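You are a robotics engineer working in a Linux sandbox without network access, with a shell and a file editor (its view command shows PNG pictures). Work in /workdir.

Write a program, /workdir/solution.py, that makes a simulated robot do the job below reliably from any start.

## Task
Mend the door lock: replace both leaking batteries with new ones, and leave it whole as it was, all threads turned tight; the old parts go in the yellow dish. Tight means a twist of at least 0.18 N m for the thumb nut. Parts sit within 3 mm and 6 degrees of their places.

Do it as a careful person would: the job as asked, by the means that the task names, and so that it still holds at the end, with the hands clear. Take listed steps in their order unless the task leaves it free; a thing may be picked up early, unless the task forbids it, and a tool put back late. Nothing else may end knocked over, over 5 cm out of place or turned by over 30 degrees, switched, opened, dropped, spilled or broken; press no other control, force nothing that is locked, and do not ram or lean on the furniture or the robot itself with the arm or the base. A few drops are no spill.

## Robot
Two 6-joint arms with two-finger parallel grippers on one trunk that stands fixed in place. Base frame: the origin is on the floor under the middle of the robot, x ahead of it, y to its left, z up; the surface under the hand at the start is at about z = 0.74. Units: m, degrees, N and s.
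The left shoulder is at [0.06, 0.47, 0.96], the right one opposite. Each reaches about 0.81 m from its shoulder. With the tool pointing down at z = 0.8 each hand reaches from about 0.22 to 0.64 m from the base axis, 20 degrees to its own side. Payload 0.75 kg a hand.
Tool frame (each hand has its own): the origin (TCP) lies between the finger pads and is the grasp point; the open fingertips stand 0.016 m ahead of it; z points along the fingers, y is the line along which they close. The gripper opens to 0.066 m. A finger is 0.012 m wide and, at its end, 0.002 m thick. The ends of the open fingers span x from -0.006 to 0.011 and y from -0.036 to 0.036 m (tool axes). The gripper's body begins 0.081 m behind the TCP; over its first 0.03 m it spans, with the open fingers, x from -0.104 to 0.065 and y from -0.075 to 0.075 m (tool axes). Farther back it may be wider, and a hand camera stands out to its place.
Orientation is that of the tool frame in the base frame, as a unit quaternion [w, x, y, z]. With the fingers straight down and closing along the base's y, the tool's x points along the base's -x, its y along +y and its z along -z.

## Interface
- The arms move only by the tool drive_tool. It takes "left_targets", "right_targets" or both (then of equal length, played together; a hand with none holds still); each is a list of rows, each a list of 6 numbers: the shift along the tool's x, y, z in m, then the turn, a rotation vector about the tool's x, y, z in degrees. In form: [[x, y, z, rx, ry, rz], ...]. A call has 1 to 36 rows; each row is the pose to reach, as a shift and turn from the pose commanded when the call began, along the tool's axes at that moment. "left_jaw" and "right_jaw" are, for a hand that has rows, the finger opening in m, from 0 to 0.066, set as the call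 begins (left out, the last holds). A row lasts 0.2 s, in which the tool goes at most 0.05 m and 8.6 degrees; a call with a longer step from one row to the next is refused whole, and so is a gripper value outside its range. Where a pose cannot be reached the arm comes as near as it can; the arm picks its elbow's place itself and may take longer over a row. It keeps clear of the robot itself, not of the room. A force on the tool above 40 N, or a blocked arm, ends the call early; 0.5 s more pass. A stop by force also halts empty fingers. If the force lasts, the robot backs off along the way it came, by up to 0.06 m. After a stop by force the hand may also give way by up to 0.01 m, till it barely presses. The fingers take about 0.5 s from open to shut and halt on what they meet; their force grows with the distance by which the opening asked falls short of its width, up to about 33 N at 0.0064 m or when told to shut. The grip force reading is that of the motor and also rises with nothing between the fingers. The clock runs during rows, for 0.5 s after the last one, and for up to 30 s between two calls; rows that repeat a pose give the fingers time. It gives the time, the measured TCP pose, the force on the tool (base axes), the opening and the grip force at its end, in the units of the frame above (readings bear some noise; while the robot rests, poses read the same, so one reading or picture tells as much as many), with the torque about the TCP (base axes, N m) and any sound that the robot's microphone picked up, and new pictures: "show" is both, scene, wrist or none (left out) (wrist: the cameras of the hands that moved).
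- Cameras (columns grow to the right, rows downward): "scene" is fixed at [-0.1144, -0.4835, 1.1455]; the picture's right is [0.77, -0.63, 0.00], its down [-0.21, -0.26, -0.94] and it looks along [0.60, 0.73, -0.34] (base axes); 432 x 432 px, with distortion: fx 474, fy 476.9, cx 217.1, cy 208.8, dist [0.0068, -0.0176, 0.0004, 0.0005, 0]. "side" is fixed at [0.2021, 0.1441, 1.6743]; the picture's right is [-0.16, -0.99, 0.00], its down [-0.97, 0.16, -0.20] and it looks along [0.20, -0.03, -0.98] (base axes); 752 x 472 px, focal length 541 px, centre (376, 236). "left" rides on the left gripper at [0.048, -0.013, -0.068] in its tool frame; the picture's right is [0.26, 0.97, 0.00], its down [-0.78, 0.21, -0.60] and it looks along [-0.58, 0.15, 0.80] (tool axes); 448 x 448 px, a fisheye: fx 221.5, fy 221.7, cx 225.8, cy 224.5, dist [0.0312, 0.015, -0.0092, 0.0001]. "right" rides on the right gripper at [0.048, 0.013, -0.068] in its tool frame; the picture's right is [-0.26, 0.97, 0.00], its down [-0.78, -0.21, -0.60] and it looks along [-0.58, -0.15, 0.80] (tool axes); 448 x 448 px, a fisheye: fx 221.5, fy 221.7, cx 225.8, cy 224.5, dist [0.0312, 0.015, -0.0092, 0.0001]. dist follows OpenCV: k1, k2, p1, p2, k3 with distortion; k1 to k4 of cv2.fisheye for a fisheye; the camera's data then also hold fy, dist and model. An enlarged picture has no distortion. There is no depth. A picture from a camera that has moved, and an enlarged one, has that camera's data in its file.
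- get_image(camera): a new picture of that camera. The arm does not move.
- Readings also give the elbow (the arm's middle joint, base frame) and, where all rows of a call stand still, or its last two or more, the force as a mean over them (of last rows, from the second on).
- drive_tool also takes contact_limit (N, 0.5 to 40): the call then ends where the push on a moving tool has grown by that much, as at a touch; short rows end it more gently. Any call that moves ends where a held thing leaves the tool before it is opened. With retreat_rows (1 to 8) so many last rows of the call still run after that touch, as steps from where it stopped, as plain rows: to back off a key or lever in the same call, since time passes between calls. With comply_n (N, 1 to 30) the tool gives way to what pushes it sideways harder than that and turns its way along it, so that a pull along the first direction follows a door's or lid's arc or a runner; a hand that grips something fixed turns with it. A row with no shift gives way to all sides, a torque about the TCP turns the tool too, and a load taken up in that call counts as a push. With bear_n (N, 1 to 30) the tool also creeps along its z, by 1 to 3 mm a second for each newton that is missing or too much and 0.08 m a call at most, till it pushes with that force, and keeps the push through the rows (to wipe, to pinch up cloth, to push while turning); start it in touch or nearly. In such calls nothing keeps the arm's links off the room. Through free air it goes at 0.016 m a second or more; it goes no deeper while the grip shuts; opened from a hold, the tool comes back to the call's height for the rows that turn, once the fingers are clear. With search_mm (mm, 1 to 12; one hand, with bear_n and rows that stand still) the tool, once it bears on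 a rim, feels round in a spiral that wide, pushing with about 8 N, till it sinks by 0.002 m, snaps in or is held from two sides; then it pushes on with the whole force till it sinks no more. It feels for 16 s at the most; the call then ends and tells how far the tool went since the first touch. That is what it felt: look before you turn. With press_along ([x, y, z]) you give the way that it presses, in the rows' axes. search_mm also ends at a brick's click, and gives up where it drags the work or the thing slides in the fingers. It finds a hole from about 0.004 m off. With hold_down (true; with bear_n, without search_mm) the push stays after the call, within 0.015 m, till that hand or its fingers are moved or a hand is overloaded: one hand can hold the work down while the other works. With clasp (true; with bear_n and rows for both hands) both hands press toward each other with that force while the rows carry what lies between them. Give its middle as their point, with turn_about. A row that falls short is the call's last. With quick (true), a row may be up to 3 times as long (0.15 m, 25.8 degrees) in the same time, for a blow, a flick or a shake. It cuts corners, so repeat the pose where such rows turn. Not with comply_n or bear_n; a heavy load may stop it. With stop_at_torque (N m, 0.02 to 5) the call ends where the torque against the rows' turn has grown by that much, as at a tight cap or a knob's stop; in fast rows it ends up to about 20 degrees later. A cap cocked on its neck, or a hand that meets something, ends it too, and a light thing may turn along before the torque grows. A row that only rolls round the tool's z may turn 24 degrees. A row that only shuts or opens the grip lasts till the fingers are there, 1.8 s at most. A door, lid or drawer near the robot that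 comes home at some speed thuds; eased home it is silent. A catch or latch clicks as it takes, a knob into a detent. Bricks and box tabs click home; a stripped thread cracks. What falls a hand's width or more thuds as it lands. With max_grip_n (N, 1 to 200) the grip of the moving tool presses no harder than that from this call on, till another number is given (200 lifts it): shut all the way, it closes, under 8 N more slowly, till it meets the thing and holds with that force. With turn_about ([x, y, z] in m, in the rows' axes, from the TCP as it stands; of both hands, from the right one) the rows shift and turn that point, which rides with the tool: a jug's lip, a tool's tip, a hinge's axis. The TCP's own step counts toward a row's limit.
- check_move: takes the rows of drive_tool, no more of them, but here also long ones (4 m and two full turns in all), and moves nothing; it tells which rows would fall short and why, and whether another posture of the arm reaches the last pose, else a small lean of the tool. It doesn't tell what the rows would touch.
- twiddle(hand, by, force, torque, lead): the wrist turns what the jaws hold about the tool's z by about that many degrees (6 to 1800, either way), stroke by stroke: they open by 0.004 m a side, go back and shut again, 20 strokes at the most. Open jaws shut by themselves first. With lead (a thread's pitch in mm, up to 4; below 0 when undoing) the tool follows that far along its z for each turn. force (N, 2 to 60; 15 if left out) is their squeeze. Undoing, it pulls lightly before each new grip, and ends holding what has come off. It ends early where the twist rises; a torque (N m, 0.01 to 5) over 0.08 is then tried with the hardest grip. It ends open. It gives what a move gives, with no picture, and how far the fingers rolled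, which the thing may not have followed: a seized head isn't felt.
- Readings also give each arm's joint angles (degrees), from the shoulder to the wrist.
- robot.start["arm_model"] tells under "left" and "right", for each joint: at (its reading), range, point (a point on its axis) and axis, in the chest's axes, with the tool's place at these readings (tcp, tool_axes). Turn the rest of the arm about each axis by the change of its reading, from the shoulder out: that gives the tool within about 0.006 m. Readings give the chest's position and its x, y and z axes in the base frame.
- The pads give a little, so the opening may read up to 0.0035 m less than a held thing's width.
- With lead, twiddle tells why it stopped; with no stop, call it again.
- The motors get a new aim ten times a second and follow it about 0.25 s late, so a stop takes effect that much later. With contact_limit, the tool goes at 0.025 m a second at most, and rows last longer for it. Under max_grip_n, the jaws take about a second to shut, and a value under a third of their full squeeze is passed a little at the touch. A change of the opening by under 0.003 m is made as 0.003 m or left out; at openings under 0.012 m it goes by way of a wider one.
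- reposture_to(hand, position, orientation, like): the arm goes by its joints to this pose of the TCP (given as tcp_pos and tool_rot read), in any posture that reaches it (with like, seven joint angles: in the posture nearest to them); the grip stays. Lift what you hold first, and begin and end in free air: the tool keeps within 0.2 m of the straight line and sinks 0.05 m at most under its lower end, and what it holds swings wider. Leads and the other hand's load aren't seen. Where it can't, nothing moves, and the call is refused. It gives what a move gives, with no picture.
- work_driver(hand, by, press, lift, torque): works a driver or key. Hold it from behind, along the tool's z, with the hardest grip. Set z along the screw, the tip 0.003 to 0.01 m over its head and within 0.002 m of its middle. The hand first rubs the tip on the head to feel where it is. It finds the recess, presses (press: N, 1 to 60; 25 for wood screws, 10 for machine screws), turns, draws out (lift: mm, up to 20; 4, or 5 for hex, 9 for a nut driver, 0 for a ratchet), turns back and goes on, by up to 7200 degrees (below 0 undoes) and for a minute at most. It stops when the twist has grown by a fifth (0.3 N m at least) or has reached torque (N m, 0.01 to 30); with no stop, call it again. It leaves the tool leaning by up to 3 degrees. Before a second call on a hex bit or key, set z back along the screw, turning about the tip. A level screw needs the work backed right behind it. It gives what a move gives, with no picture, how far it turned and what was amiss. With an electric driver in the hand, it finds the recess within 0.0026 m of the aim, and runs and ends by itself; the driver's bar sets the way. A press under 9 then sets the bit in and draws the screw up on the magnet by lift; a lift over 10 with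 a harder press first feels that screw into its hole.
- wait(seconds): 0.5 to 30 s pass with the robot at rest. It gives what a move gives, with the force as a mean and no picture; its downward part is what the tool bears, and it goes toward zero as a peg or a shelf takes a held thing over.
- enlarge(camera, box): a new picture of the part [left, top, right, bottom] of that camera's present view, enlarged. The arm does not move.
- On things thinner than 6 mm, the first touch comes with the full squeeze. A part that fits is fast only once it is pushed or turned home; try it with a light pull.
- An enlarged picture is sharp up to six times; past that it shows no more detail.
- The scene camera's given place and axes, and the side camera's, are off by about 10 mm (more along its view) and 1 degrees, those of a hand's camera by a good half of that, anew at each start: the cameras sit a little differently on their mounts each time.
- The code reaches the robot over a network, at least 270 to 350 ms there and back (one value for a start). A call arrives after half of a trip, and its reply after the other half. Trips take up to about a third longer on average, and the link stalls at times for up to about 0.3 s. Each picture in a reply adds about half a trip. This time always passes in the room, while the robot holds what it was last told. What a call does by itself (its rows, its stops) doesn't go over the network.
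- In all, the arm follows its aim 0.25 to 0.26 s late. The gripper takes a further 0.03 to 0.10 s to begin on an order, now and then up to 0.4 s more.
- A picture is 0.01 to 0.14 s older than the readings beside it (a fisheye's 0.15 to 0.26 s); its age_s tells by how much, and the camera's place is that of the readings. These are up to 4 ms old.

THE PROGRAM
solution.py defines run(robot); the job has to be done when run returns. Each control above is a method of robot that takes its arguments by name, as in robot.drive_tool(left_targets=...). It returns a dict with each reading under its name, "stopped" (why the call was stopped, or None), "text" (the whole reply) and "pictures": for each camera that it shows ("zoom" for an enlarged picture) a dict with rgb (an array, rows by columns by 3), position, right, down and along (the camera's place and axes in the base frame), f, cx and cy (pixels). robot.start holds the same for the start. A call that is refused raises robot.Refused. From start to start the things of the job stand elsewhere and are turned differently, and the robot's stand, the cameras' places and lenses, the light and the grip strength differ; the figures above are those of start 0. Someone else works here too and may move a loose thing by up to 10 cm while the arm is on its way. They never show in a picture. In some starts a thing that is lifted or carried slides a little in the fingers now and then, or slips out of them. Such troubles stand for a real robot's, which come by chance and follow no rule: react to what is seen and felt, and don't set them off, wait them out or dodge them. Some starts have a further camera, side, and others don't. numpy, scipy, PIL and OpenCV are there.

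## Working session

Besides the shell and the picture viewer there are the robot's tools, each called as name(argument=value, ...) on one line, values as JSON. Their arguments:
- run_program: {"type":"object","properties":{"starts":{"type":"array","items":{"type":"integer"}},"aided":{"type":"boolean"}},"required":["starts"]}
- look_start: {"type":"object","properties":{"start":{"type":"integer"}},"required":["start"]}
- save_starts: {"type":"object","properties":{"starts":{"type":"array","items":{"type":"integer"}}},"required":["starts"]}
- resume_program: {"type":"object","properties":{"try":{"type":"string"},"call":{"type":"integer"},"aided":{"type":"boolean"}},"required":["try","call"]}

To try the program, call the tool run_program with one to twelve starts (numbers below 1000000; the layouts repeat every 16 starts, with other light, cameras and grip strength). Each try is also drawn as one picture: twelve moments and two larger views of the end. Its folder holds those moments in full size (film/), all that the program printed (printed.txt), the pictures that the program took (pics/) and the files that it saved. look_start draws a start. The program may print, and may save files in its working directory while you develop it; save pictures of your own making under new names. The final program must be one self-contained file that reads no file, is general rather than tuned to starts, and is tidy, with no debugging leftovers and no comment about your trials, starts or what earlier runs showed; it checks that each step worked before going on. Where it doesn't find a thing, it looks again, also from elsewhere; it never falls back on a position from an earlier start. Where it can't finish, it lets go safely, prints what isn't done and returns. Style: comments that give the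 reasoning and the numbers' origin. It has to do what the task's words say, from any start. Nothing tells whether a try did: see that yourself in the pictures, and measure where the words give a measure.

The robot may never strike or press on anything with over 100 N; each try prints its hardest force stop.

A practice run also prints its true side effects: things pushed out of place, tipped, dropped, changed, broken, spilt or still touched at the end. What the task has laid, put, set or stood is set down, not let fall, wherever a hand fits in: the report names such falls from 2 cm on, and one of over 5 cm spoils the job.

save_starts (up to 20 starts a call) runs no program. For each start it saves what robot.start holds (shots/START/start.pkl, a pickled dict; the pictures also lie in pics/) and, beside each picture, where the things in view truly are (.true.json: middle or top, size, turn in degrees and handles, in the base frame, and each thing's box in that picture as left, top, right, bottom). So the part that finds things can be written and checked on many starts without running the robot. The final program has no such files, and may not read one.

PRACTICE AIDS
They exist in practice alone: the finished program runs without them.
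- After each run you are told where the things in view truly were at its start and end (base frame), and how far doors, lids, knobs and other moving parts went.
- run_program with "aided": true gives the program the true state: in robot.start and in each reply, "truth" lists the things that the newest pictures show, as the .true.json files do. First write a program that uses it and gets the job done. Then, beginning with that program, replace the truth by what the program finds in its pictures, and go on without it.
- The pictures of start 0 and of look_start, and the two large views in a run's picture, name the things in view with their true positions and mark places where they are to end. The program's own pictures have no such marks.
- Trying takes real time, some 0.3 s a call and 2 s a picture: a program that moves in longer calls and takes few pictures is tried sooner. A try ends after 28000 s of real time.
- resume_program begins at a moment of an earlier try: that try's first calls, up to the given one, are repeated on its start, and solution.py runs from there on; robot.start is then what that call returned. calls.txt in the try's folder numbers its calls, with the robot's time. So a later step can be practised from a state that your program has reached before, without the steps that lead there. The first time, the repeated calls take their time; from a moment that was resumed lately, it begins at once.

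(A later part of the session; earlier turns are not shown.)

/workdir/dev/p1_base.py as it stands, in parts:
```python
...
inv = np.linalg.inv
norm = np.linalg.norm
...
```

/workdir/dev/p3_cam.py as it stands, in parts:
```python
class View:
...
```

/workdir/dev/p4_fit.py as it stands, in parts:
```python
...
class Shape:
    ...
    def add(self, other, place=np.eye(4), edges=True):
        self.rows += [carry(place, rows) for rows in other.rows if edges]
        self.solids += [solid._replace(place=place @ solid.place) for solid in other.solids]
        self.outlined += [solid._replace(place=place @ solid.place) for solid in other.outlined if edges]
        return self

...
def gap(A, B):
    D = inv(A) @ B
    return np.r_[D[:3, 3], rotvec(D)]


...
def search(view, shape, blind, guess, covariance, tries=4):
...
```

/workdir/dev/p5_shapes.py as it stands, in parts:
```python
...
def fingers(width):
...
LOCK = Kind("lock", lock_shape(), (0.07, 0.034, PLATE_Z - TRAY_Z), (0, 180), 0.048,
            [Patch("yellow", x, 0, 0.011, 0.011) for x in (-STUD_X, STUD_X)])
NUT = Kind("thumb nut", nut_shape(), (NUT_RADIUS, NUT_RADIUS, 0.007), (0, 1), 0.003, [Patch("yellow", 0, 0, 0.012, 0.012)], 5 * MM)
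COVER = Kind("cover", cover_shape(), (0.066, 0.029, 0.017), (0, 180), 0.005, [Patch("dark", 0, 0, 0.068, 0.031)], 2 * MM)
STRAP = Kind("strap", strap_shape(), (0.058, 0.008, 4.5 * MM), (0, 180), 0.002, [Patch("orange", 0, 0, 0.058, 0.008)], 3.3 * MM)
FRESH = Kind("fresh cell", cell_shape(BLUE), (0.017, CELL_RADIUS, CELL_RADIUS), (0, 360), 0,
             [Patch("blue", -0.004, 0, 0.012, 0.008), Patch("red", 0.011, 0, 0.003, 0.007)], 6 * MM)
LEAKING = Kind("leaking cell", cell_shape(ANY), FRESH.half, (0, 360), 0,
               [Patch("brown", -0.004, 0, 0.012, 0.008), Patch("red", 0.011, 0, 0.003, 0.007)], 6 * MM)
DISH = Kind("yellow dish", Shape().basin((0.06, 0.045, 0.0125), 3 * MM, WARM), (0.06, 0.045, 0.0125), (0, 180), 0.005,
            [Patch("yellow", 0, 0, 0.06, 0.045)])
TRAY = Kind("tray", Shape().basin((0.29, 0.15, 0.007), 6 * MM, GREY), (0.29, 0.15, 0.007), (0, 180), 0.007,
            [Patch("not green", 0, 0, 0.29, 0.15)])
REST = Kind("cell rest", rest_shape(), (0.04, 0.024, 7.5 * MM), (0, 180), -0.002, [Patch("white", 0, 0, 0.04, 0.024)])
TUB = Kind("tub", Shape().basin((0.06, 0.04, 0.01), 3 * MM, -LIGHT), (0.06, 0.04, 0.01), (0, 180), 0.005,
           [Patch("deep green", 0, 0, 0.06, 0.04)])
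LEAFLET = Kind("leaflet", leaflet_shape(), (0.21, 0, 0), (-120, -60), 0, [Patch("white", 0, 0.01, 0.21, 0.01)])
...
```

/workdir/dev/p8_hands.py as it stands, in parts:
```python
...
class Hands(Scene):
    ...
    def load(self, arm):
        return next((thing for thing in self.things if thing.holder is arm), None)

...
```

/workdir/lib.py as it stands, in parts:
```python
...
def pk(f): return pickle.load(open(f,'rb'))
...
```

```bash
cd /workdir; cat dev/p7_scene.py dev/p8_hands.py
```

```text
def spread(xy, z, tilt, yaw):
    return np.array([xy * MM, xy * MM, z * MM, tilt, tilt, yaw])


class Thing:
    def __init__(self, kind):
        self.kind, self.place, self.holder = kind, None, None

    @property
    def known(self):
        return self.place is not None and (not isinstance(self.holder, Thing) or self.holder.known)

    @property
    def world(self):
        if isinstance(self.holder, Arm):
            return self.holder.tool @ self.place
        return self.place if self.holder is None else self.holder.world @ self.place

    @property
    def centre(self):
        return self.world[:3, 3]

    def covers(self, point):
        return self.place is not None and (np.abs(apply(inv(self.world), point)[:2]) < self.kind.half[:2]).all()

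    def extent(self, margin):
        return apply(self.world, block(np.array(self.kind.half) + margin))


class Shot:
    def __init__(self, arm, view):
        self.arm, self.view, self.q, self.width = arm, view, arm.q, arm.width

    @property
    def camera(self):
        return self.arm.tool_at(self.q) @ self.arm.mount

    def colours(self, points):
        P, mount = apply(inv(self.camera), points), self.arm.mount
        hidden = fingers(self.width).hides(apply(mount, P).reshape(-1, 3), mount[:3, 3], 2 * MM).reshape(P.shape[:-1])
        steep = unit(self.camera[:3, 3] - points)[..., 2] > 0.6
        return self.view.sample(self.view.project(P)), self.view.shows(P) & steep & ~hidden


class Scene:
    def __init__(self, robot):
        self.robot = robot
        self.arms = Arm(robot, "left"), Arm(robot, "right")
        self.slots, self.P, self.last_look = {}, np.zeros((0, 0)), {}
        for arm in self.arms:
            self.reset(arm, np.r_[1.0, 1.0, 1.0, 2.5, 2.5, 2.5, spread(6, 6, 0.5, 0.5)])

    @property
    def things(self):
        return [key for key in self.slots if isinstance(key, Thing) and key.known]

    def reset(self, key, doubt):
        if key not in self.slots:
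            self.slots[key] = len(self.P) + np.arange(len(doubt))
            self.P = block_diag(self.P, np.eye(len(doubt)))
        self.P[self.slots[key]] = self.P[:, self.slots[key]] = 0
        self.loosen(key, doubt)

    def loosen(self, key, doubt):
        i, root = self.slots[key][:len(doubt)], np.diag(doubt)
        if isinstance(key, Thing):
            root = np.kron(np.eye(2), key.place[:3, :3].T) @ root
        self.P[np.ix_(i, i)] += root @ root.T

    def put(self, thing, place, doubt, holder=None):
        thing.place, thing.holder = place, holder
        self.reset(thing, doubt)

    def relative(self, arm, thing, x):
        base = np.eye(4) if thing.holder is arm else inv(arm.tool_at(arm.q + x[:6])) @ thing.world @ inv(thing.place)
        return inv(nudge(arm.mount, x[6:12])) @ base @ nudge(thing.place, x[12:])

    def shapes(self, arm, thing):
        own, others = Shape().add(thing.kind.shape), Shape()
        if thing.kind.name != "fingers":
            others.add(fingers(arm.width), inv(arm.mount), False)
        for other in self.things:
            if other.holder is thing:
                own.add(other.kind.shape, other.place, other.kind is NUT)
            elif other is not thing:
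                others.add(other.kind.shape, inv(arm.camera) @ other.world, False)
        return own, others

    def match(self, shot, thing):
        arm = shot.arm
        guess = self.relative(arm, thing, np.zeros(18))
        H = np.array([gap(guess, self.relative(arm, thing, 1e-5 * e)) / 1e-5 for e in np.eye(18)]).T
        i = np.r_[self.slots[arm], self.slots[thing]]
        scatter = spread(0.03, 0.03, 0.03, 0.03) if thing.holder is arm else spread(0.15, 0.3, 0.15, 0.07)
        S = H @ self.P[np.ix_(i, i)] @ H.T + np.diag(scatter ** 2)
        found = search(shot.view, *self.shapes(arm, thing), guess, S)
        report(self, arm, shot.view, thing, guess, found, S)
        return found, gap(guess, found.place), S, self.P[:, i] @ H.T @ inv(S)

    def measure(self, shot, thing, least=0.5):
        found, surprise, S, gain = self.match(shot, thing)
        if found.share < least or surprise @ np.linalg.solve(S, surprise) > 60:
            return False
        x = gain @ surprise
        self.P -= gain @ (S - inv(inv(S) + found.information)) @ gain.T
        self.P = (self.P + self.P.T) / 2
        for key, i in self.slots.items():
            if isinstance(key, Arm):
                key.offsets, key.mount = key.offsets + x[i[:6]], nudge(key.mount, x[i[6:]])
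            elif key.place is not None:
                key.place = nudge(key.place, x[i])
        return True

    def track(self, shot, thing, doubts, least=0.5):
        known = self.P.copy()
        for doubt in doubts:
            self.loosen(thing, doubt)
            if self.measure(shot, thing, least):
                return True
        self.P = known
        return False

    def probe(self, shot, thing, doubt):
        known = self.P.copy()
        self.loosen(thing, doubt)
        found, surprise, *_ = self.match(shot, thing)
        self.P = known
        return found.share, surprise

    def identify(self, shot, thing, places, doubt, holder=None, least=0.5):
        def share(place):
            self.put(thing, place, doubt, holder)
            return self.match(shot, thing)[0].share

        self.put(thing, max(places, key=share) if len(places) > 1 else places[0], doubt, holder)
        if not self.measure(shot, thing, least):
            thing.place = None
        return thing.place is not None

    def picture(self, arm, points=None):
        moved = norm(arm.q[:3] - self.last_look.get(arm, arm.q)[:3])
        self.loosen(arm, np.array([1, 1, 1, 3, 3, 3]) * (0.005 + 0.002 * moved))
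        self.last_look[arm] = arm.q
        if points is None:
            return Shot(arm, View(self.robot.get_image(camera=arm.side)["pictures"][arm.side]))
        lens = View(self.robot.start["pictures"][arm.side])
        pixels = lens.project(apply(inv(arm.camera), points))
        size = np.array(lens.rgb.shape[1::-1])
        half = np.clip(np.ptp(pixels, axis=0).max() / 2, 40, 135)
        middle = np.clip((pixels.min(0) + pixels.max(0)) / 2, half, size - 1 - half)
        box = [int(v) for v in np.r_[middle - half, middle + half]]
        return Shot(arm, View(self.robot.enlarge(camera=arm.side, box=box)["pictures"]["zoom"]))

    def find_mount(self, arm):
        for opening in (0.05, 0.02):
            arm.jaws(opening)
            tips = Thing(Kind("fingers", fingers(arm.width)))
            shot = self.picture(arm, apply(arm.tool, block((0.017, opening / 2 + 0.02, 0), (PAD, 0, TIP))))
            seen = self.identify(shot, tips, [np.eye(4)], spread(0.05, 0.05, 0.05, 0.05), arm, 0.7)
            tips.place = None
            if not seen:
                return False
        return True


class Setback(Trouble):
    pass


Grip = namedtuple("Grip", "arm turn pitch slant", defaults=(0, 0, 0))
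Spot = namedtuple("Spot", "point yaw lean")

HOVER = 0.045
SLIDE = np.array([1.2 * MM, 0.15 * MM, 1.0 * MM, 0.4, 3.0, 0.4])
DRIFTS = np.array([spread(0.4, 0.05, 0.03, 0.3), spread(4, 0.3, 0.2, 4), spread(12, 0.5, 0.3, 10)])


def level(T, up=Z):
    side = unit(np.cross(up, T[:3, 0]))
    return pose(np.c_[T[:3, 0], side, np.cross(T[:3, 0], side)], T[:3, 3])


def hull(kind):
    if kind in CELLS:
        return np.array([rot([a, 0, 0]) @ p for a in range(0, 360, 30) for p in block((0.016, 0, 0), CELL_RADIUS * Z, 0.012)])
    if kind is NUT:
        return np.array([rot([0, 0, a]) @ p for a in range(0, 360, 30) for p in block((0, 0, kind.half[2]), NUT_RADIUS * X)])
    return block(kind.half, step=0.012)


def grip_width(kind, grip):
    return 2 * kind.half[0 if grip.turn % 180 else 1]


def opening_round(width):
    return min(0.066, width + 0.011)


class Hands(Scene):
    def __init__(self, robot):
        super().__init__(robot)
        self.lock, self.tray, self.dish = Thing(LOCK), Thing(TRAY), Thing(DISH)
        self.failed_grips, self.missing = [], []

    def load(self, arm):
        return next((thing for thing in self.things if thing.holder is arm), None)

    def other(self, arm):
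        return self.arms[arm is self.arms[0]]

    def obstacles(self, but=None):
        shape = Shape().add(STAND)
        for thing in self.things:
            if thing is not but and not isinstance(thing.holder, Arm):
                shape.add(thing.kind.shape, thing.world, False)
        return Obstacles(shape)

    def floor(self, point):
        for basin, height in ((self.dish, DISH_Z), (self.tray, TRAY_Z)):
            if basin.covers(point):
                return height
        return TABLE_Z

    @staticmethod
    def crowding(arm, obstacles, T, opening):
        body = apply(T, BODY)
        body = min(obstacles.clearance(body).min(), body[:, 2].min() - TRAY_Z) / MM
        if body < 2 or not arm.reaches(T) or not arm.reaches(T @ shift(z=-HOVER)):
            return np.inf
        tips = obstacles.clearance(apply(T, finger_points(opening))).min() / MM
        return max(0, 3 - tips) + 6 * (tips < 0.3) + 0.4 * max(0, 12 - body)

    def stow(self, arm):
        T = shift(0.30, arm.shoulder[1], 1.0) @ DOWN
        if norm(arm.tool[:3, 3] - T[:3, 3]) > 0.03:
            self.travel(arm, T)

    def travel(self, arm, T, jaw=None):
        load, obstacles = self.load(arm), self.obstacles()
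        jaw = None if load else jaw
        points = np.vstack([finger_points(max(arm.width, jaw or 0))[::3], BODY])
        if load:
            points = np.vstack([points, apply(load.place, hull(load.kind))])
        margin = 0.012 if load else 0.025
        path = [arm.q] + arm.line(T, 0.025)
        lifts = []
        for q in path:
            here, lift = apply(arm.tool_at(q), points), 0.0
            while lift < 0.12 and min(obstacles.clearance(here + lift * Z).min(), here[:, 2].min() + lift - TRAY_Z) < margin:
                lift += 0.005
            lifts.append(lift)
        lifts[0] = lifts[-1] = 0
        raised = [arm.chain.solve(shift(z=lift) @ arm.chain.forward(q)[0], q)
                  for q, lift in zip(path, maximum_filter1d(lifts, 3))]
        self.check(arm, arm.follow([q for q in raised if q is not None] + path[-1:], jaw))

    def check(self, arm, arrived=True):
        load = self.load(arm)
        if load and (arm.width < 6 * MM or "left the tool" in (arm.reply["stopped"] or "")):
            self.put(load, load.world, spread(20, 20, 20, 20))
            self.missing.append(load)
            raise Setback("the %s slipped out of the fingers" % load.kind.name)
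        if not arrived:
            raise Setback("the %s arm was %s" % (arm.side, arm.reply["stopped"]))

    def go(self, arm, T, step=0.01, **options):
        self.check(arm, arm.move(T, step, **options))

    def see(self, shot, thing):
        if not self.track(shot, thing, DRIFTS * (0.3 if thing.holder else 1)):
            self.missing.append(thing)
            raise Setback("the %s is not where it was" % thing.kind.name)

    def see_load(self, arm):
        load = self.load(arm)
        self.check(arm)
        if not self.track(self.picture(arm, load.extent(0.012)), load, (SLIDE, 4 * SLIDE), 0.55):
            raise Setback("the %s is not to be seen in the fingers" % load.kind.name)
        if load.kind in CELLS:
            load.place = level(load.place, -Z)

    def grip_pose(self, kind, place, grip):
        centre, body = place[:3, 3], level(place) if kind in CELLS else place
        closing = body[:3, :3] @ rot([grip.slant, 0, 0]) @ rot([0, 0, grip.turn]) @ Y
        down = unit(closing[2] * closing - Z)
        T = pose(np.c_[np.cross(closing, down), closing, down] @ rot([0, grip.pitch, 0]), centre)
        T = T @ shift(0 if kind is NUT else -PAD, 0, kind.bite - TIP)
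        tips = apply(T, finger_points(opening_round(grip_width(kind, grip))))
        sunk = max(0, min(self.floor(centre), centre[2] - kind.half[2]) - tips[:, 2].min()) / -T[2, 2]
        return T @ shift(z=-sunk), sunk

    def choose_grip(self, thing, detour):
        kind, obstacles, mounted = thing.kind, self.obstacles(thing), thing.holder is self.lock
        cell = kind in CELLS and not mounted
        turns = range(0, 360, 30) if kind is NUT else (0, 90, 180, 270) if cell else (0, 180)
        grips = map(Grip._make, product(self.arms, turns, [0] if mounted else range(-45, 46, 5), range(-30, 31, 10) if cell else [0]))

        def surcharge(grip):
            T, sunk = self.grip_pose(kind, thing.world, grip)
            cost = np.inf if sunk > kind.bite - 1.5 * MM else self.crowding(grip.arm, obstacles, T, opening_round(grip_width(kind, grip)))
            if cost < np.inf:
                cost += 0.8 * sunk / MM + abs(grip.arm.joints_for(T)[5]) / 400 + detour(grip.arm, inv(T) @ thing.world)
            return cost

        grip = cheapest([(abs(grip.pitch) / 10 + abs(grip.slant) / 12 + 2 * (cell and grip.turn % 180 > 0)
                          + 3 * self.failed_grips.count((thing, grip.arm, grip.turn % 180)), grip)
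                         for grip in grips if not (grip.slant and grip.turn % 180)
                         and norm((thing.centre - grip.arm.shoulder)[:2]) < 0.62 + 0.0035 * np.hypot(grip.pitch, grip.slant)], surcharge)
        if grip is None:
            raise Trouble("the %s lies where no hand can take it" % kind.name)
        return grip

    def reach_for(self, thing, grip):
        arm, T = grip.arm, self.grip_pose(thing.kind, thing.world, grip)[0]
        arm.move(T @ shift(z=-0.02), 0.012, jaw=opening_round(grip_width(thing.kind, grip)))
        arm.settle(T @ shift(z=-0.02), 0.7 * MM)
        arrived = arm.lower(T)
        state(arm, 'at grip', T)
        if not arrived:
            self.failed_grips.append((thing, arm, grip.turn % 180))
            raise Setback("the fingers did not get round the " + thing.kind.name)

    def shut_on(self, thing, grip):
        arm = grip.arm
        arm.jaws(0)
        state(arm, 'shut')
        if abs(arm.width + 1 * MM - grip_width(thing.kind, grip)) > 3.5 * MM:
            self.failed_grips.append((thing, arm, grip.turn % 180))
            raise Setback("the fingers did not close on the " + thing.kind.name)

    def hold(self, thing, grip):
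        held = inv(grip.arm.tool) @ thing.world
        axis = held[:3, 2 if thing.kind is NUT else 0]
        square = axis * ([0, 1, 0] if thing.kind in CELLS and grip.turn % 180 else [1, 0, 1])
        held = pose(turn_onto(axis, square) @ held[:3, :3], held[:3, 3] * [1, 0, 1])
        self.put(thing, held if thing.kind is NUT else level(held, -Z), SLIDE / 2, grip.arm)

    def withdraw(self, arm):
        arm.jaws(opening_round(arm.width + 1 * MM))
        self.go(arm, arm.tool @ shift(z=-HOVER), 0.012)

    def resting_pose(self, arm, spot_):
        thing = self.load(arm)
        T = arm.lean(spot_.point, spot_.lean) @ shift(*spot_.point) @ spin(spot_.yaw) @ inv(thing.place)
        lowest = apply(T, np.vstack([apply(thing.place, hull(thing.kind)), finger_points(arm.width)]))[:, 2].min()
        return shift(z=self.floor(spot_.point) - lowest) @ T

    def choose_spot(self, arm, points, costs, yaws, leans, room, taker=None):
        thing, obstacles = self.load(arm), self.obstacles()
        kind, now = thing.kind, heading(thing.world[:2, 0])
        outline = np.unique((hull(kind) * [1, 1, 0]).round(3), axis=0)
        outline = np.vstack([outline + 4 * MM * Z, outline + 0.058 * Z])
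        usable = (obstacles.clearance(points + 4 * MM * Z) > room + kind.half[1]) & (norm((points - arm.shoulder)[:, :2], axis=1) < 0.7)

        def surcharge(spot_):
            place = shift(*spot_.point) @ spin(spot_.yaw)
            free = obstacles.clearance(apply(place, outline)).min()
            if free < room:
                return np.inf
            cost = 0.1 * max(0, 2 * room - free) / MM + self.crowding(arm, obstacles, self.resting_pose(arm, spot_), opening_round(arm.width))
            if taker and cost < np.inf:
                grips = [self.grip_pose(kind, shift(z=kind.half[2]) @ place, Grip(taker, turn))[0] for turn in (0, 180)]
                cost += min(4, *(self.crowding(taker, obstacles, T, opening_round(2 * kind.half[1] + 6 * MM)) for T in grips))
            return cost

        return cheapest([(cost + abs(wrap(yaw - now)) / 180 + lean / 10, Spot(point, yaw, lean))
                         for point, cost in zip(points[usable], costs[usable]) for yaw in yaws for lean in leans], surcharge)

    def set_down(self, arm, spot_, basin=None):
        thing = self.load(arm)
        self.travel(arm, shift(z=0.035 if basin else 0.02) @ self.resting_pose(arm, spot_))
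        self.see_load(arm)
        if basin:
            before = basin.place
            self.see(self.picture(arm, basin.extent(0.01)), basin)
            spot_ = spot_._replace(point=apply(basin.place @ inv(before), spot_.point))
        T = self.resting_pose(arm, spot_)
        self.go(arm, shift(z=0.012) @ T)
        arm.lower(shift(z=-0.5 * MM) @ T)
        self.check(arm)
        state(arm, 'down', T)
        x, y, _ = thing.centre
        self.put(thing, shift(x, y, self.floor(spot_.point) + thing.kind.half[2]) @ spin(heading(thing.world[:2, 0])), spread(2, 1, 0.5, 4))
        self.withdraw(arm)
        self.see(self.picture(arm, thing.extent(0.025)), thing)
```

```bash
cd /workdir; cat dev/p9_job.py dev/hooks.py dev/r3.py; cat lib.py tools.py show.py
```

```text
OUTLOOKS = [(0, 0.36, 0.06, 0), (0, 0.38, 0.28, 0), (0, 0.50, 0.14, 15), (1, 0.36, -0.14, 0), (1, 0.50, -0.08, 15)]
STROKE = 160
THREAD = 5.3 * MM
RISE = MM * STROKE / 180
TWIST = 0.27
Way = namedtuple("Way", "clear entry rest press")
WAYS = {NUT.name: Way(0.009, 0.009, THREAD, 3 * MM), COVER.name: Way(STUD_TOP, 0.012, 0, 3 * MM),
        STRAP.name: Way(0.022, 0.022, 0, 3 * MM), FRESH.name: Way(0.036, 0.018, 0, 7 * MM)}


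class Job(Hands):
    def __init__(self, robot):
        super().__init__(robot)
        self.leaflet, self.rest, self.tub = Thing(LEAFLET), Thing(REST), Thing(TUB)
        self.cover, self.strap = Thing(COVER), Thing(STRAP)
        self.nuts, self.old, self.new = ([Thing(kind), Thing(kind)] for kind in (NUT, LEAKING, FRESH))
        self.seats = {self.cover: shift(z=COVER_TOP / 2), self.strap: shift(z=PILLAR_TOP + 4.5 * MM)}
        for side, nut, old, new in zip((1, -1), self.nuts, self.old, self.new):
            self.seats[nut] = shift(side * STUD_X, 0, COVER_TOP + 7 * MM)
            self.seats[old] = self.seats[new] = shift(-side * BAY_X, 0, CELL_SEAT) @ spin(90)

    def nearest_arm(self, thing):
        return min(self.arms, key=lambda arm: norm((thing.centre - arm.shoulder)[:2]))

    @property
    def worker(self):
        return self.nearest_arm(self.lock)

    def seat(self, part, height=0.0):
        play = 0.1 if part.kind is NUT else 0.6
        self.put(part, shift(z=height) @ self.seats[part], spread(play, 0.2, 0.2, play), self.lock)

    def height(self, part):
        return (inv(self.lock.place) @ part.world)[2, 3] - self.seats[part][2, 3]

    def outlook(self, side, x, y, lean):
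        arm, point = self.arms[side], np.array([x, y, 1.0])
        self.stow(self.other(arm))
        self.travel(arm, arm.lean(point, lean) @ shift(*point) @ DOWN, 0.066)
        return self.picture(arm)

    def candidates(self, shots, thing, least, floor):
        others = [t for t in self.things if t is not thing and t.kind is thing.kind]
        for score, place in spot(shots, thing.kind, floor, least):
            point = place[:3, 3]
            printed = thing is not self.leaflet and self.leaflet.known and apply(inv(self.leaflet.place), point)[1] > 0.01
            if not printed and all(norm(point - t.centre) > 0.016 for t in others) and (floor <= TRAY_Z or self.over_lock(point)):
                log('   spot', thing.kind.name, '%.2f' % score, point * 1000, '%.0f' % heading(place[:2, 0]))
                yield place

    def over_lock(self, point):
        return self.lock.known and (np.abs(apply(inv(self.lock.place), point) - PLATE_CENTRE)[:2] < PLATE_HALF[:2] + 0.012).all()

    def survey(self):
        for arm in self.arms:
            if not self.find_mount(arm):
                raise Trouble("the %s hand's camera does not show its fingers" % arm.side)
        for part in (self.cover, *self.nuts):
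            self.seat(part)
        shots = []
        for outlook in OUTLOOKS:
            shot = self.outlook(*outlook)
            shots.append(shot)
            for thing, least in ((self.tray, 0.75), (self.leaflet, 0.7), (self.lock, 0.55), (self.dish, 0.7),
                                 (self.rest, 0.75), (self.tub, 0.7), (self.new[0], 0.45), (self.new[1], 0.45)):
                if not thing.known:
                    floor = TABLE_Z if thing in (self.tray, self.leaflet, self.tub) else TRAY_Z
                    any(self.confirm(shot, thing, place) for place in
                        self.candidates(shots if thing in (self.tray, self.leaflet) else [shot], thing, least, floor))
                elif thing is not self.leaflet:
                    self.measure(shot, thing)
        self.missing = [thing for thing in (self.tray, self.lock, self.dish, *self.new) if not thing.known]

    def confirm(self, shot, thing, place):
        if thing is self.leaflet:
            self.put(thing, place, spread(10, 1, 0.1, 2))
            return True
        if thing is self.lock:
            return self.identify(shot, thing, [place, place @ spin(180)], spread(8, 0.7, 0.1, 3))
        doubt = spread(8, 4, 8, 12) if thing in self.seats else spread(10, 0.7, 0.1, 3 if thing is self.tray else 5)
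        return self.identify(shot, thing, [place], doubt, least=0.6 if thing in self.seats else 0.5)

    def find(self, thing):
        last, outlooks = thing.world if thing.known else None, list(OUTLOOKS)
        if thing.known:
            arm = self.nearest_arm(thing)
            x, y, _ = thing.centre - 0.06 * arm.outward(thing.centre)
            outlooks.insert(0, (self.arms.index(arm), x, y, 15))
        thing.place = thing.holder = None
        for outlook in outlooks:
            shot = self.outlook(*outlook)
            near = last is not None and outlook is outlooks[0]
            if near and self.found_on_seat(shot.arm, thing, last) or self.found_by_colour(shot, thing) or near and self.found_by_outline(shot, thing, last):
                if thing in (self.cover, self.strap) and thing.world[:3, 0] @ last[:3, 0] < 0:
                    thing.place = thing.place @ spin(180)
                return
        raise Trouble("the %s is nowhere to be seen" % thing.kind.name)

    def found_on_seat(self, arm, thing, last):
        if thing not in self.seats or norm((inv(self.lock.place @ self.seats[thing]) @ last)[:2, 3]) > 0.01:
            return False
        shot = self.picture(arm, self.lock.extent(0.015))
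        self.track(shot, self.lock, DRIFTS)
        return self.identify(shot, thing, [self.seats[thing]], spread(0.5, 3, 1, 1), self.lock, 0.65)

    def found_by_colour(self, shot, thing):
        floors = [TRAY_Z] + ([PLATE_Z, PLATE_Z + COVER_TOP] if thing in self.seats else [])
        for place in (place for floor in floors for place in self.candidates([shot], thing, 0.3, floor)):
            around = apply(place, block(np.array(thing.kind.half) + 0.03))
            if self.confirm(self.picture(shot.arm, around) if thing in self.seats else shot, thing, place):
                return True
        return False

    def found_by_outline(self, shot, thing, last):
        if thing not in (self.lock, self.cover):
            return False
        lying = shift(*last[:2, 3], TRAY_Z + thing.kind.half[2]) @ spin(heading(last[:2, 0]))
        places = [shift(*step) @ lying for step in block((0.09, 0.09, 0), step=0.031)]
        return self.identify(shot, thing, places, spread(12, 0.7, 0.1, 10) if thing is self.lock else spread(12, 8, 6, 10), least=0.6)

    def look_at_lock(self, arm):
        shot = self.picture(arm, self.lock.extent(0.015))
        self.see(shot, self.lock)
        return shot

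    def fetch(self, thing, detour):
        mounted = thing.holder is self.lock
        for back in ((HOVER,) if mounted else (0.08, HOVER)):
            grip = self.choose_grip(thing, detour)
            arm = grip.arm
            self.stow(self.other(arm))
            self.travel(arm, self.grip_pose(thing.kind, thing.world, grip)[0] @ shift(z=-back), 0.066 if thing is self.cover else 0.05)
            if mounted:
                shot = self.look_at_lock(arm)
            else:
                shot = self.picture(arm, thing.extent(0.06 if back > HOVER else 0.02))
                for neighbour in (self.tray, self.rest, self.dish):
                    if neighbour.known and back > HOVER:
                        self.track(shot, neighbour, DRIFTS[:2], 0.6)
            self.see(shot, thing)
        self.reach_for(thing, grip)
        return grip

    def regrip(self, nut, grip, wrist):
        arm = grip.arm
        arm.jaws(opening_round(2 * NUT_RADIUS))
        arm.roll(wrist)
        shot = self.look_at_lock(arm)
        self.loosen(nut, spread(0, 0.5, 0, 0))
        self.see(shot, nut)
        log('      nut height %.2f' % (self.height(nut) * 1000))
        T = self.grip_pose(NUT, nut.world, grip)[0]
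        arm.settle(pose(turn_onto(arm.tool[:3, 2], -Z) @ arm.tool[:3, :3], T[:3, 3]), 0.8 * MM)
        state(arm, 'back', T)
        self.shut_on(nut, grip)

    def unscrew(self, nut, grip):
        arm = grip.arm
        for _ in range(max(2, int((THREAD - self.height(nut)) / RISE + 1.6))):
            self.regrip(nut, grip, -STROKE)
            if self.height(nut) < 0.5 * MM:
                arm.roll(24 - STROKE, rate=3)
            self.check(arm, arm.roll(STROKE))
            nut.place = shift(z=np.clip(THREAD - self.height(nut), 0, RISE)) @ nut.place

    def lever(self, cell):
        arm, body = cell.holder, level(cell.world)
        end = -np.sign(body[:3, 0] @ arm.outward(cell.centre))
        pivot, start = body @ shift(end * 0.015), arm.tool
        for degrees, lift in ((8, 3 * MM), (20, 4 * MM), (20, 8 * MM)):
            self.go(arm, shift(z=lift) @ pivot @ pose(rot([0, end * degrees, 0])) @ inv(pivot) @ start, 0.002, free=False)
            state(arm, 'lever', start); facts(self, ('door lock', 'leaking battery'))

    def take_off(self, part):
        grip = self.fetch(part, lambda arm, held: 3 * (arm is not self.worker))
        arm = grip.arm
        if part.kind is NUT:
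            self.unscrew(part, grip)
        else:
            self.shut_on(part, grip)
        height, start = self.height(part), arm.tool
        self.hold(part, grip)
        if part.kind in CELLS:
            self.lever(part)
        if part is not self.cover:
            self.go(arm, shift(z=0.018) @ start, 0.003)
            share, moved = self.probe(self.picture(arm, self.lock.extent(0.015)), self.lock, spread(2, 2, 0.2, 1))
            state(arm, 'lifted', start); facts(self); log('      lock moved %.2f' % share, moved[:3] * 1000, moved[3:])
            if share < 0.55 or moved[2] > 5 * MM:
                self.go(arm, start, 0.003)
                self.seat(part, height)
                raise Setback("the %s has not come off" % part.kind.name)
        self.go(arm, shift(z=0.05 if part is self.cover else 0.035) @ start, 0.005)

    def pick(self, thing, detour):
        if thing.holder is self.lock:
            self.take_off(thing)
        elif not isinstance(thing.holder, Arm):
            grip = self.fetch(thing, detour)
            self.shut_on(thing, grip)
            self.hold(thing, grip)
            self.go(grip.arm, shift(z=0.025) @ grip.arm.tool)
        arm = thing.holder
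        self.stow(self.other(arm))
        self.see_load(arm)
        return arm

    def park(self, arm, taker):
        thing = self.load(arm)
        points = block((0.16, 0.36, 0), (0.39, 0.1, 0), 0.0125)
        points[:, 2] = [self.floor(point) for point in points]
        points = points[points[:, 2] < DISH_Z]
        away = lambda point: norm((points - point)[:, :2], axis=1)
        costs = 10 * away(thing.centre) + 3 * (points[:, 2] < TRAY_Z) + 60 * (away(taker.shoulder) - 0.55).clip(0)
        if thing.kind not in CELLS:
            costs += 15 * (0.72 - away(self.other(arm).shoulder)).clip(0)
        for cell in self.new:
            if cell.holder is None:
                costs += 25 * (0.15 - away(cell.centre)).clip(0)
        if thing.kind in CELLS:
            spot_ = self.choose_spot(arm, points, costs, range(0, 360, 30), (0, 10), 0.012, taker)
        else:
            yaws = heading(self.tray.place[:2, 0]) + np.arange(0, 360, 90)
            spot_ = self.choose_spot(arm, points, costs, [heading(thing.world[:2, 0]), *yaws] if thing.kind is NUT else yaws, (0,), 0.012)
        if spot_ is None:
            raise Trouble("there is no room to put down the " + thing.kind.name)
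        self.set_down(arm, spot_)

    def lay_aside(self, part):
        if part.holder or self.over_lock(part.centre):
            self.park(self.pick(part, lambda arm, held: 3 * (arm is not self.worker)), self.worker)
        if part is self.cover:
            for inner in (self.strap, *self.old):
                self.seat(inner)

    def throw_out(self, cell):
        for _ in range(4):
            if not cell.holder and self.dish.covers(cell.centre):
                self.put(cell, inv(self.dish.place) @ cell.place, spread(2, 0.5, 1, 5), self.dish)
                return
            arm = self.pick(cell, lambda arm, held: 3 * (arm is not self.nearest_arm(self.dish)))
            points = apply(self.dish.place, block((0.04, 0.024, 0), (0, 0, -8.5 * MM), 0.008))
            yaws = heading(self.dish.place[:2, 0]) + np.arange(0, 360, 15)
            spot_ = self.choose_spot(arm, points, 10 * norm(points - self.dish.centre, axis=1), yaws, range(0, 26, 5), 0.006)
            if spot_:
                self.set_down(arm, spot_, self.dish)
            else:
                self.park(arm, self.other(arm))
        raise Trouble("the leaking cell cannot be brought into the dish")

    def seat_pose(self, part, height):
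        return self.lock.place @ shift(z=height) @ self.seats[part] @ inv(part.place)

    def sits_well(self, part, arm, held):
        if arm is not self.worker:
            return False
        if part.kind is NUT:
            return angle(held[:3, 2], -Z) < 4 and abs(held[0, 3]) < 2 * MM
        held = level(held, -Z)
        pad = apply(inv(held), [PAD, 0, TIP - part.kind.bite])
        central = part.kind is not FRESH or abs(pad[0]) < 2 * MM and abs(held[1, 0]) < 0.3
        return central and angle(held[:3, 2], -Z) < 11 and arm.reaches(self.lock.place @ self.seats[part] @ inv(held))

    def line_up(self, part):
        arm, way = part.holder, WAYS[part.kind.name]
        if part.kind is NUT:
            upright = arm.joints_for(shift(*(self.lock.place @ self.seats[part])[:3, 3]) @ DOWN)
            turn = inv(arm.tool_at(np.r_[upright[:5], 60])) @ self.seat_pose(part, 0)
            part.place = part.place @ spin(-heading(turn[:2, 0]))
        if part is self.cover:
            side = self.lock.place[:3, 1] * -np.sign(self.lock.place[:3, 1] @ arm.outward(self.lock.centre))
            self.travel(arm, shift(*0.065 * side) @ self.seat_pose(part, way.clear + 0.015))
            self.look_at_lock(arm)
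        self.travel(arm, self.seat_pose(part, way.clear + 0.012))
        for height, within in ((way.clear + 0.012, 2 * MM), (way.entry + 4 * MM, 0.8 * MM)):
            arm.settle(self.seat_pose(part, height), within)
            self.see_load(arm)
            if part is not self.cover:
                self.look_at_lock(arm)
            state(arm, 'over', self.seat_pose(part, height))
            if not self.sits_well(part, arm, part.place):
                raise Setback("the %s has slid in the fingers" % part.kind.name)
        arm.settle(self.seat_pose(part, height), 0.5 * MM)
        state(arm, 'lined up', self.seat_pose(part, height))

    def push_home(self, part):
        arm, way = part.holder, WAYS[part.kind.name]
        stalls, caught = 0, part.kind is not FRESH
        while stalls < 3:
            before = self.height(part)
            depth = max(before - 8 * MM, way.rest - way.press) - stalls * 2 * MM
            arm.move(self.seat_pose(part, depth), 0.002, free=False)
            self.check(arm)
            state(arm, 'in', self.seat_pose(part, way.rest))
            home, caught = self.height(part) < way.rest + 2 * MM, caught or "snap" in arm.reply["text"]
            if home and caught:
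                break
            stalls += before - self.height(part) < 2 * MM
        if not (home or caught and part.kind is FRESH):
            raise Setback("the %s did not go in" % part.kind.name)
        if part.kind is NUT:
            arm.roll(-STROKE, rate=12)
        arm.follow([arm.q])
        self.seat(part, way.rest)

    def tighten(self, nut):
        arm = self.worker
        for _ in range(12):
            self.regrip(nut, Grip(arm), STROKE)
            height = self.height(nut)
            if height > THREAD - 1.5 * MM:
                arm.move(shift(z=-3 * MM) @ arm.tool, free=False)
            free = arm.roll(-STROKE, rate=22 if height > 1.8 * MM else 4, stop_at_torque=TWIST)
            state(arm, 'turned'); facts(self)
            if (not free or height < 0.7 * MM) and self.holds_twist(arm):
                return
            arm.follow([arm.q])
            nut.place = shift(z=-np.clip(height, 0, RISE)) @ nut.place
        raise Setback("the thumb nut does not come tight")

    def holds_twist(self, arm):
        for _ in range(5):
            arm.roll(max(arm.aim[5] - 2.5, -STROKE - 12), rate=1)
            twist = -arm.settled_twist()
            log('      settled twist %.2f' % twist)
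            if twist > TWIST:
                return True
        return False

    def install(self, part):
        arm = self.worker
        for _ in range(4):
            holder = self.pick(part, lambda arm, held: 2.5 * (not self.sits_well(part, arm, held)) + (arm is not self.worker))
            if self.sits_well(part, holder, part.place):
                break
            self.park(holder, arm)
        else:
            raise Trouble("the %s cannot be taken square" % part.kind.name)
        self.line_up(part)
        self.push_home(part)
        if part.kind is NUT:
            self.tighten(part)
        self.withdraw(arm)
        self.seat(part)
        arm.jaws(0.066)
        share, off = self.probe(self.look_at_lock(arm), part, spread(0.5, 2, 2, 1))
        log('      SEATED', part.kind.name, '%.2f' % share, off[:3] * 1000, off[3:])
        if share < 0.55 or off[2] > 2.5 * MM or norm(off[3:5]) > 5:
            self.missing.append(part)
            raise Setback("the %s does not sit in its place" % part.kind.name)

    def recover(self):
        for arm in self.arms:
            if arm.tool[2, 3] < 0.85:
                if self.load(arm):
                    self.go(arm, shift(z=0.03) @ arm.tool)
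                else:
                    self.withdraw(arm)
        while self.missing:
            self.find(self.missing[0])
            self.missing.pop(0)

    def persist(self, step, thing):
        for attempt in range(8):
            try:
                if attempt or self.missing:
                    self.recover()
                return step(thing)
            except Setback as setback:
                print("Trying again:", setback); log('SETBACK', setback)
        raise Trouble("eight tries with the %s have failed" % thing.kind.name)

    def steps(self):
        return ([(self.lay_aside, part) for part in (*self.nuts, self.cover, self.strap)]
                + [(self.throw_out, cell) for cell in self.old]
                + [(self.install, part) for part in (*self.new, self.strap, self.cover, *self.nuts)])


# ---- development hooks ----
import pickle, os, sys, time
np.set_printoptions(precision=2, suppress=True, linewidth=200)
OUT = open('log.txt', 'w'); FITS=open('fits.pkl','wb')
def log(*a): print(*a, file=OUT, flush=True)
class Spy:
    def __init__(s, robot, n=0):
        s.robot = robot; s.start = robot.start; s.Refused = robot.Refused; s.n = n; s.truth = robot.start.get('truth')
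    def __getattr__(s, name):
        def call(**kw):
            s.n += 1
            r = getattr(s.robot, name)(**kw)
            if r.get('truth'): s.truth = r['truth']
            extra = [l for l in r['text'].split('\n') if l and not l.startswith(('left', 'right', 'chest', 'time_s','stops so far','stopped in')) and name != 'enlarge']
            if name in('enlarge','get_image'): extra=[l for l in r['text'].split('\n') if 'heard' in l]; pickle.dump(list(r['pictures'].values())[0],open('raw_%04d.pkl'%s.n,'wb'))
            if extra or r.get('stopped'): log('   #%d %s:' % (s.n, name), r.get('stopped'), extra)
            return r
        return call
import io
class _P(pickle.Pickler):
    def persistent_id(s,o):
        if isinstance(o,Spy): return ('spy',)
        if isinstance(o,type) and globals().get(o.__name__) is o and o.__module__==__name__: return ('name',o.__name__)
        if type(o).__name__=='Kind':
            if o.name=='fingers': return ('name','NUT')
            for k in ('LOCK','NUT','COVER','STRAP','FRESH','LEAKING','DISH','TRAY','REST','TUB','LEAFLET'):
                if globals()[k] is o: return ('name',k)
    def reducer_override(s,o):
        if type(o).__module__==__name__ and hasattr(o,'__dict__') and not isinstance(o,type): return (_new_object,(type(o),),o.__dict__)
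        return NotImplemented
import copyreg
_new_object=copyreg._reconstructor
class _P(_P):
    def reducer_override(s,o):
        if type(o).__module__==__name__ and hasattr(o,'__dict__') and not isinstance(o,type): return (copyreg._reconstructor,(type(o),object,None),o.__dict__)
        return NotImplemented
def checkpoint(name, spy, obj):
    with open('ck_%s.pkl' % name, 'wb') as f: _P(f).dump((spy.n, spy.start, obj))
    log('CHECKPOINT', name, 'call', spy.n)
def restore(path, spy):
    class U(pickle.Unpickler):
        def persistent_load(s,p): return spy if p[0]=='spy' else globals()[p[1]]
    spy.n, spy.start, obj = U(open(path,'rb')).load()
    return obj
def restore_old(path, spy, *objs):
    spy.n, spy.start, st = pickle.load(open(path, 'rb'))
    for o, d in zip(objs, st):
        o.__dict__.update(d); o.robot = spy
        o.chain = Chain.__new__(Chain); o.chain.__dict__.update(d['chain'])
_count=[0]
def report(scene, arm, view, thing, guess, found, S):
    n=scene.robot.n; _count[0]+=1; g=gap(guess,found.place)
    log('   see #%d %s %-10s share %.2f n %d chi %.0f moved %s %s' % (n, arm.side[0], thing.kind.name, found.share, found.count, g@np.linalg.solve(S,g), np.round(g[:3]*1000,1), np.round(g[3:],1)))
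    pickle.dump(dict(n=n,kind=thing.kind.name,held=thing.holder is arm,guess=guess,found=found.place,share=found.share,S=S,width=arm.width,mount=arm.mount,camera=arm.camera,
        parts=[(o.kind.name,o.place) for o in scene.things if o.holder is thing],others=[(o.kind.name,o.world) for o in scene.things if o.holder is not thing and o is not thing]),FITS); FITS.flush()
    im=np.clip((view.rgb/255.)**.75*255,0,255).astype('u1'); shape,b=scene.shapes(arm,thing)
    for u in Sketch(view,shape,found.place,b).pixels: cv2.circle(im,tuple(np.round(u).astype(int)),0,(0,255,0),-1)
    cv2.putText(im,'%.2f'%found.share,(4,30),0,.5,(255,255,255),1)
    cv2.imwrite('see_%04d_%s.jpg'%(n,thing.kind.name.replace(' ','_')),im[...,::-1],[1,92])
def snap(arm, tag, box=None):
    r = arm.robot.get_image(camera=arm.side) if box is None else arm.robot.enlarge(camera=arm.side, box=box)
    p = r['pictures'][arm.side if box is None else 'zoom']
    pickle.dump(dict(p, read=arm.read, q=arm.q, mount=arm.mount, offsets=arm.offsets, tool=arm.tool, width=arm.width, truth=r.get('truth')), open('pic_%s.pkl' % tag, 'wb'))
    return p
def state(arm, tag, T=None):
    log('%10s' % tag, '#%d t %.0f' % (arm.robot.n, arm.reply['time_s']), 'p', arm.tool[:3, 3] * 1000, '' if T is None else 'err %s rot %s' % ((arm.tool[:3, 3] - T[:3, 3]) * 1000, rotvec(arm.tool @ inv(T))), 'w %.1f' % (arm.width * 1000), 'F', arm.force, 'q6 %.0f' % arm.q[5])
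def facts(job, names=('door lock',)):
    log('      truth', [(t['name'][:6], t['centre'], t['yaw'], t['tilt']) for t in (job.robot.truth or []) if t['name'] in names and 'centre' in t])
def listing(job):
    for t in job.things: log('   thing', t.kind.name, t.centre * 1000, '%.0f' % heading(t.world[:2, 0]), 'tilt %.1f' % angle(t.world[:3, 2], Z))
    for a in job.arms: log('   offsets', a.offsets)
FROM=None   # (try, step)
def run(robot):
    robot=Spy(robot); job=Job(robot); k0=0
    try:
        if FROM: job=restore('/workdir/runs/%s/ck_%d.pkl'%FROM,robot); k0=FROM[1]
        else: job.survey(); listing(job)
        for k,(step,thing) in list(enumerate(job.steps()))[k0:]:
            checkpoint(k,robot,job); log('STEP',k,step.__name__,thing.kind.name)
            job.persist(step,thing)
        checkpoint(12,robot,job); listing(job)
        for arm in job.arms: job.stow(arm)
        log('DONE'); print('DONE')
    except Trouble as e:
        log('TROUBLE',e); print('TROUBLE',e); listing(job)
import glob,os
for _f in ['p1_base','p0_const','p2_arm','p3_cam','p4_fit']+[os.path.basename(f)[:-3] for f in sorted(glob.glob('/workdir/dev/p[5-9]*.py'))]:
    exec(compile(open(f'/workdir/dev/{_f}.py').read(),_f,'exec'))
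from tools import *
np.set_printoptions(precision=2,suppress=True,linewidth=200)
def pk(f): return pickle.load(open(f,'rb'))
def overlay(view,shape,T,z=1,blind=None,im=None,col=(0,255,0)):
    if im is None: im=cv2.resize(np.clip((view.rgb/255.)**.75*255,0,255).astype('u1'),None,fx=z,fy=z,interpolation=cv2.INTER_CUBIC)
    for u in Sketch(view,shape,T,blind or Shape()).pixels: cv2.circle(im,tuple(np.round((u+.5)*z-.5).astype(int)),0 if z==1 else 1,col,-1)
    return im
def cov(mm,deg): return np.diag(np.r_[np.ones(3)*mm*MM,np.ones(3)*deg]**2)
import pickle, json, glob, numpy as np, cv2
def load(s): return pickle.load(open(f'/workdir/shots/{s}/start.pkl','rb'))
def truth(s):
    out=[]
    for f in sorted(glob.glob(f'/workdir/shots/{s}/pics/*.true.json')):
        for t in json.load(open(f))['things']:
            t=dict(t); t.pop('box',None)
            if t not in out: out.append(t)
    return out
def montage(ims, cols, path, size=None):
    h=max(i.shape[0] for i in ims); w=max(i.shape[1] for i in ims)
    rows=(len(ims)+cols-1)//cols
    M=np.zeros((rows*h,cols*w,3),np.uint8)
    for k,i in enumerate(ims):
        if i.ndim==2: i=np.dstack([i]*3)
        M[(k//cols)*h:(k//cols)*h+i.shape[0],(k%cols)*w:(k%cols)*w+i.shape[1]]=i
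    if size: M=cv2.resize(M,None,fx=size,fy=size,interpolation=cv2.INTER_AREA)
    cv2.imwrite(path,M[...,::-1])
def lastrun(k=-1): return sorted(glob.glob('/workdir/runs/*'))[k]
def logpics(run):
    L=pickle.load(open(run+'/log.pkl','rb'))
    return {t:dict(list(r['pictures'].values())[0],last=r.get('last')) for t,p,R,r in L if r.get('pictures')}
import sys,os
from tools import *
run=lastrun() if len(sys.argv)<2 or not sys.argv[1].startswith('runs') else sys.argv.pop(1)
pats=sys.argv[1:]
fs=[]
for p in pats: fs+=sorted(glob.glob(run+'/'+p),key=os.path.getmtime)
ims=[]
for f in fs:
    im=(pickle.load(open(f,'rb'))['rgb'] if f.endswith('pkl') else cv2.imread(f)[...,::-1]).copy()
    cv2.putText(im,os.path.basename(f)[:-4],(4,14),0,.5,(255,255,255),1); ims.append(im)
ims=ims[-16:]; montage(ims,min(4,len(ims)) if len(ims)!=6 else 3,'m.png',.8 if len(ims)>8 else None)
```

```bash
cd /workdir; cat > b5.py <<'EOF'
from lib import *
import sys
def log(*a): pass
KINDS={k.name:k for k in (LOCK,NUT,COVER,STRAP,FRESH,LEAKING,DISH,TRAY,REST,TUB,LEAFLET)}
def stream(run):
    f=open(run+'/fits.pkl','rb')
    while True:
        try: yield pickle.load(f)
        except EOFError: return
def redo(run,r):
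    view=View(pk('%s/raw_%04d.pkl'%(run,r['n'])))
    own=Shape().add(KINDS[r['kind']].shape); others=Shape().add(fingers(r['width']),inv(r['mount']),False)
    for n,p in r['parts']: own.add(KINDS[n].shape,p,n=='thumb nut')
    for n,w in r['others']:
        if n in KINDS: others.add(KINDS[n].shape,inv(r['camera'])@w,False)
    return view,own,others,search(view,own,others,r['guess'],r['S'])
if __name__=='__main__':
    kind=sys.argv[1]
    for run in sorted(glob.glob('runs/'+sys.argv[2])):
        out=[]
        for r in stream(run):
            if r['kind']==kind and len(out)<int(sys.argv[3]):
                v,o,b,f=redo(run,r)
                out.append('#%d %.2f>%.2f(%.1f)'%(r['n'],r['share'],f.share,1000*norm(gap(r['found'],f.place)[:3])))
        print(run,' '.join(out))
EOF
time python3 b5.py tray '022_*' 8; time python3 b5.py 'leaking cell' '022_*' 14
```

```text
Traceback (most recent call last):
  File "/workdir/b5.py", line 21, in <module>
    for r in stream(run):
             ~~~~~~^^^^^
  File "/workdir/b5.py", line 6, in stream
    f=open(run+'/fits.pkl','rb')
FileNotFoundError: [Errno 2] No such file or directory: 'runs/022_start1/fits.pkl'

real	0m1.192s
user	0m0.516s
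sys	0m0.110s
Traceback (most recent call last):
  File "/workdir/b5.py", line 21, in <module>
    for r in stream(run):
             ~~~~~~^^^^^
  File "/workdir/b5.py", line 6, in stream
    f=open(run+'/fits.pkl','rb')
FileNotFoundError: [Errno 2] No such file or directory: 'runs/022_start1/fits.pkl'

real	0m0.526s
user	0m0.444s
sys	0m0.044s
```

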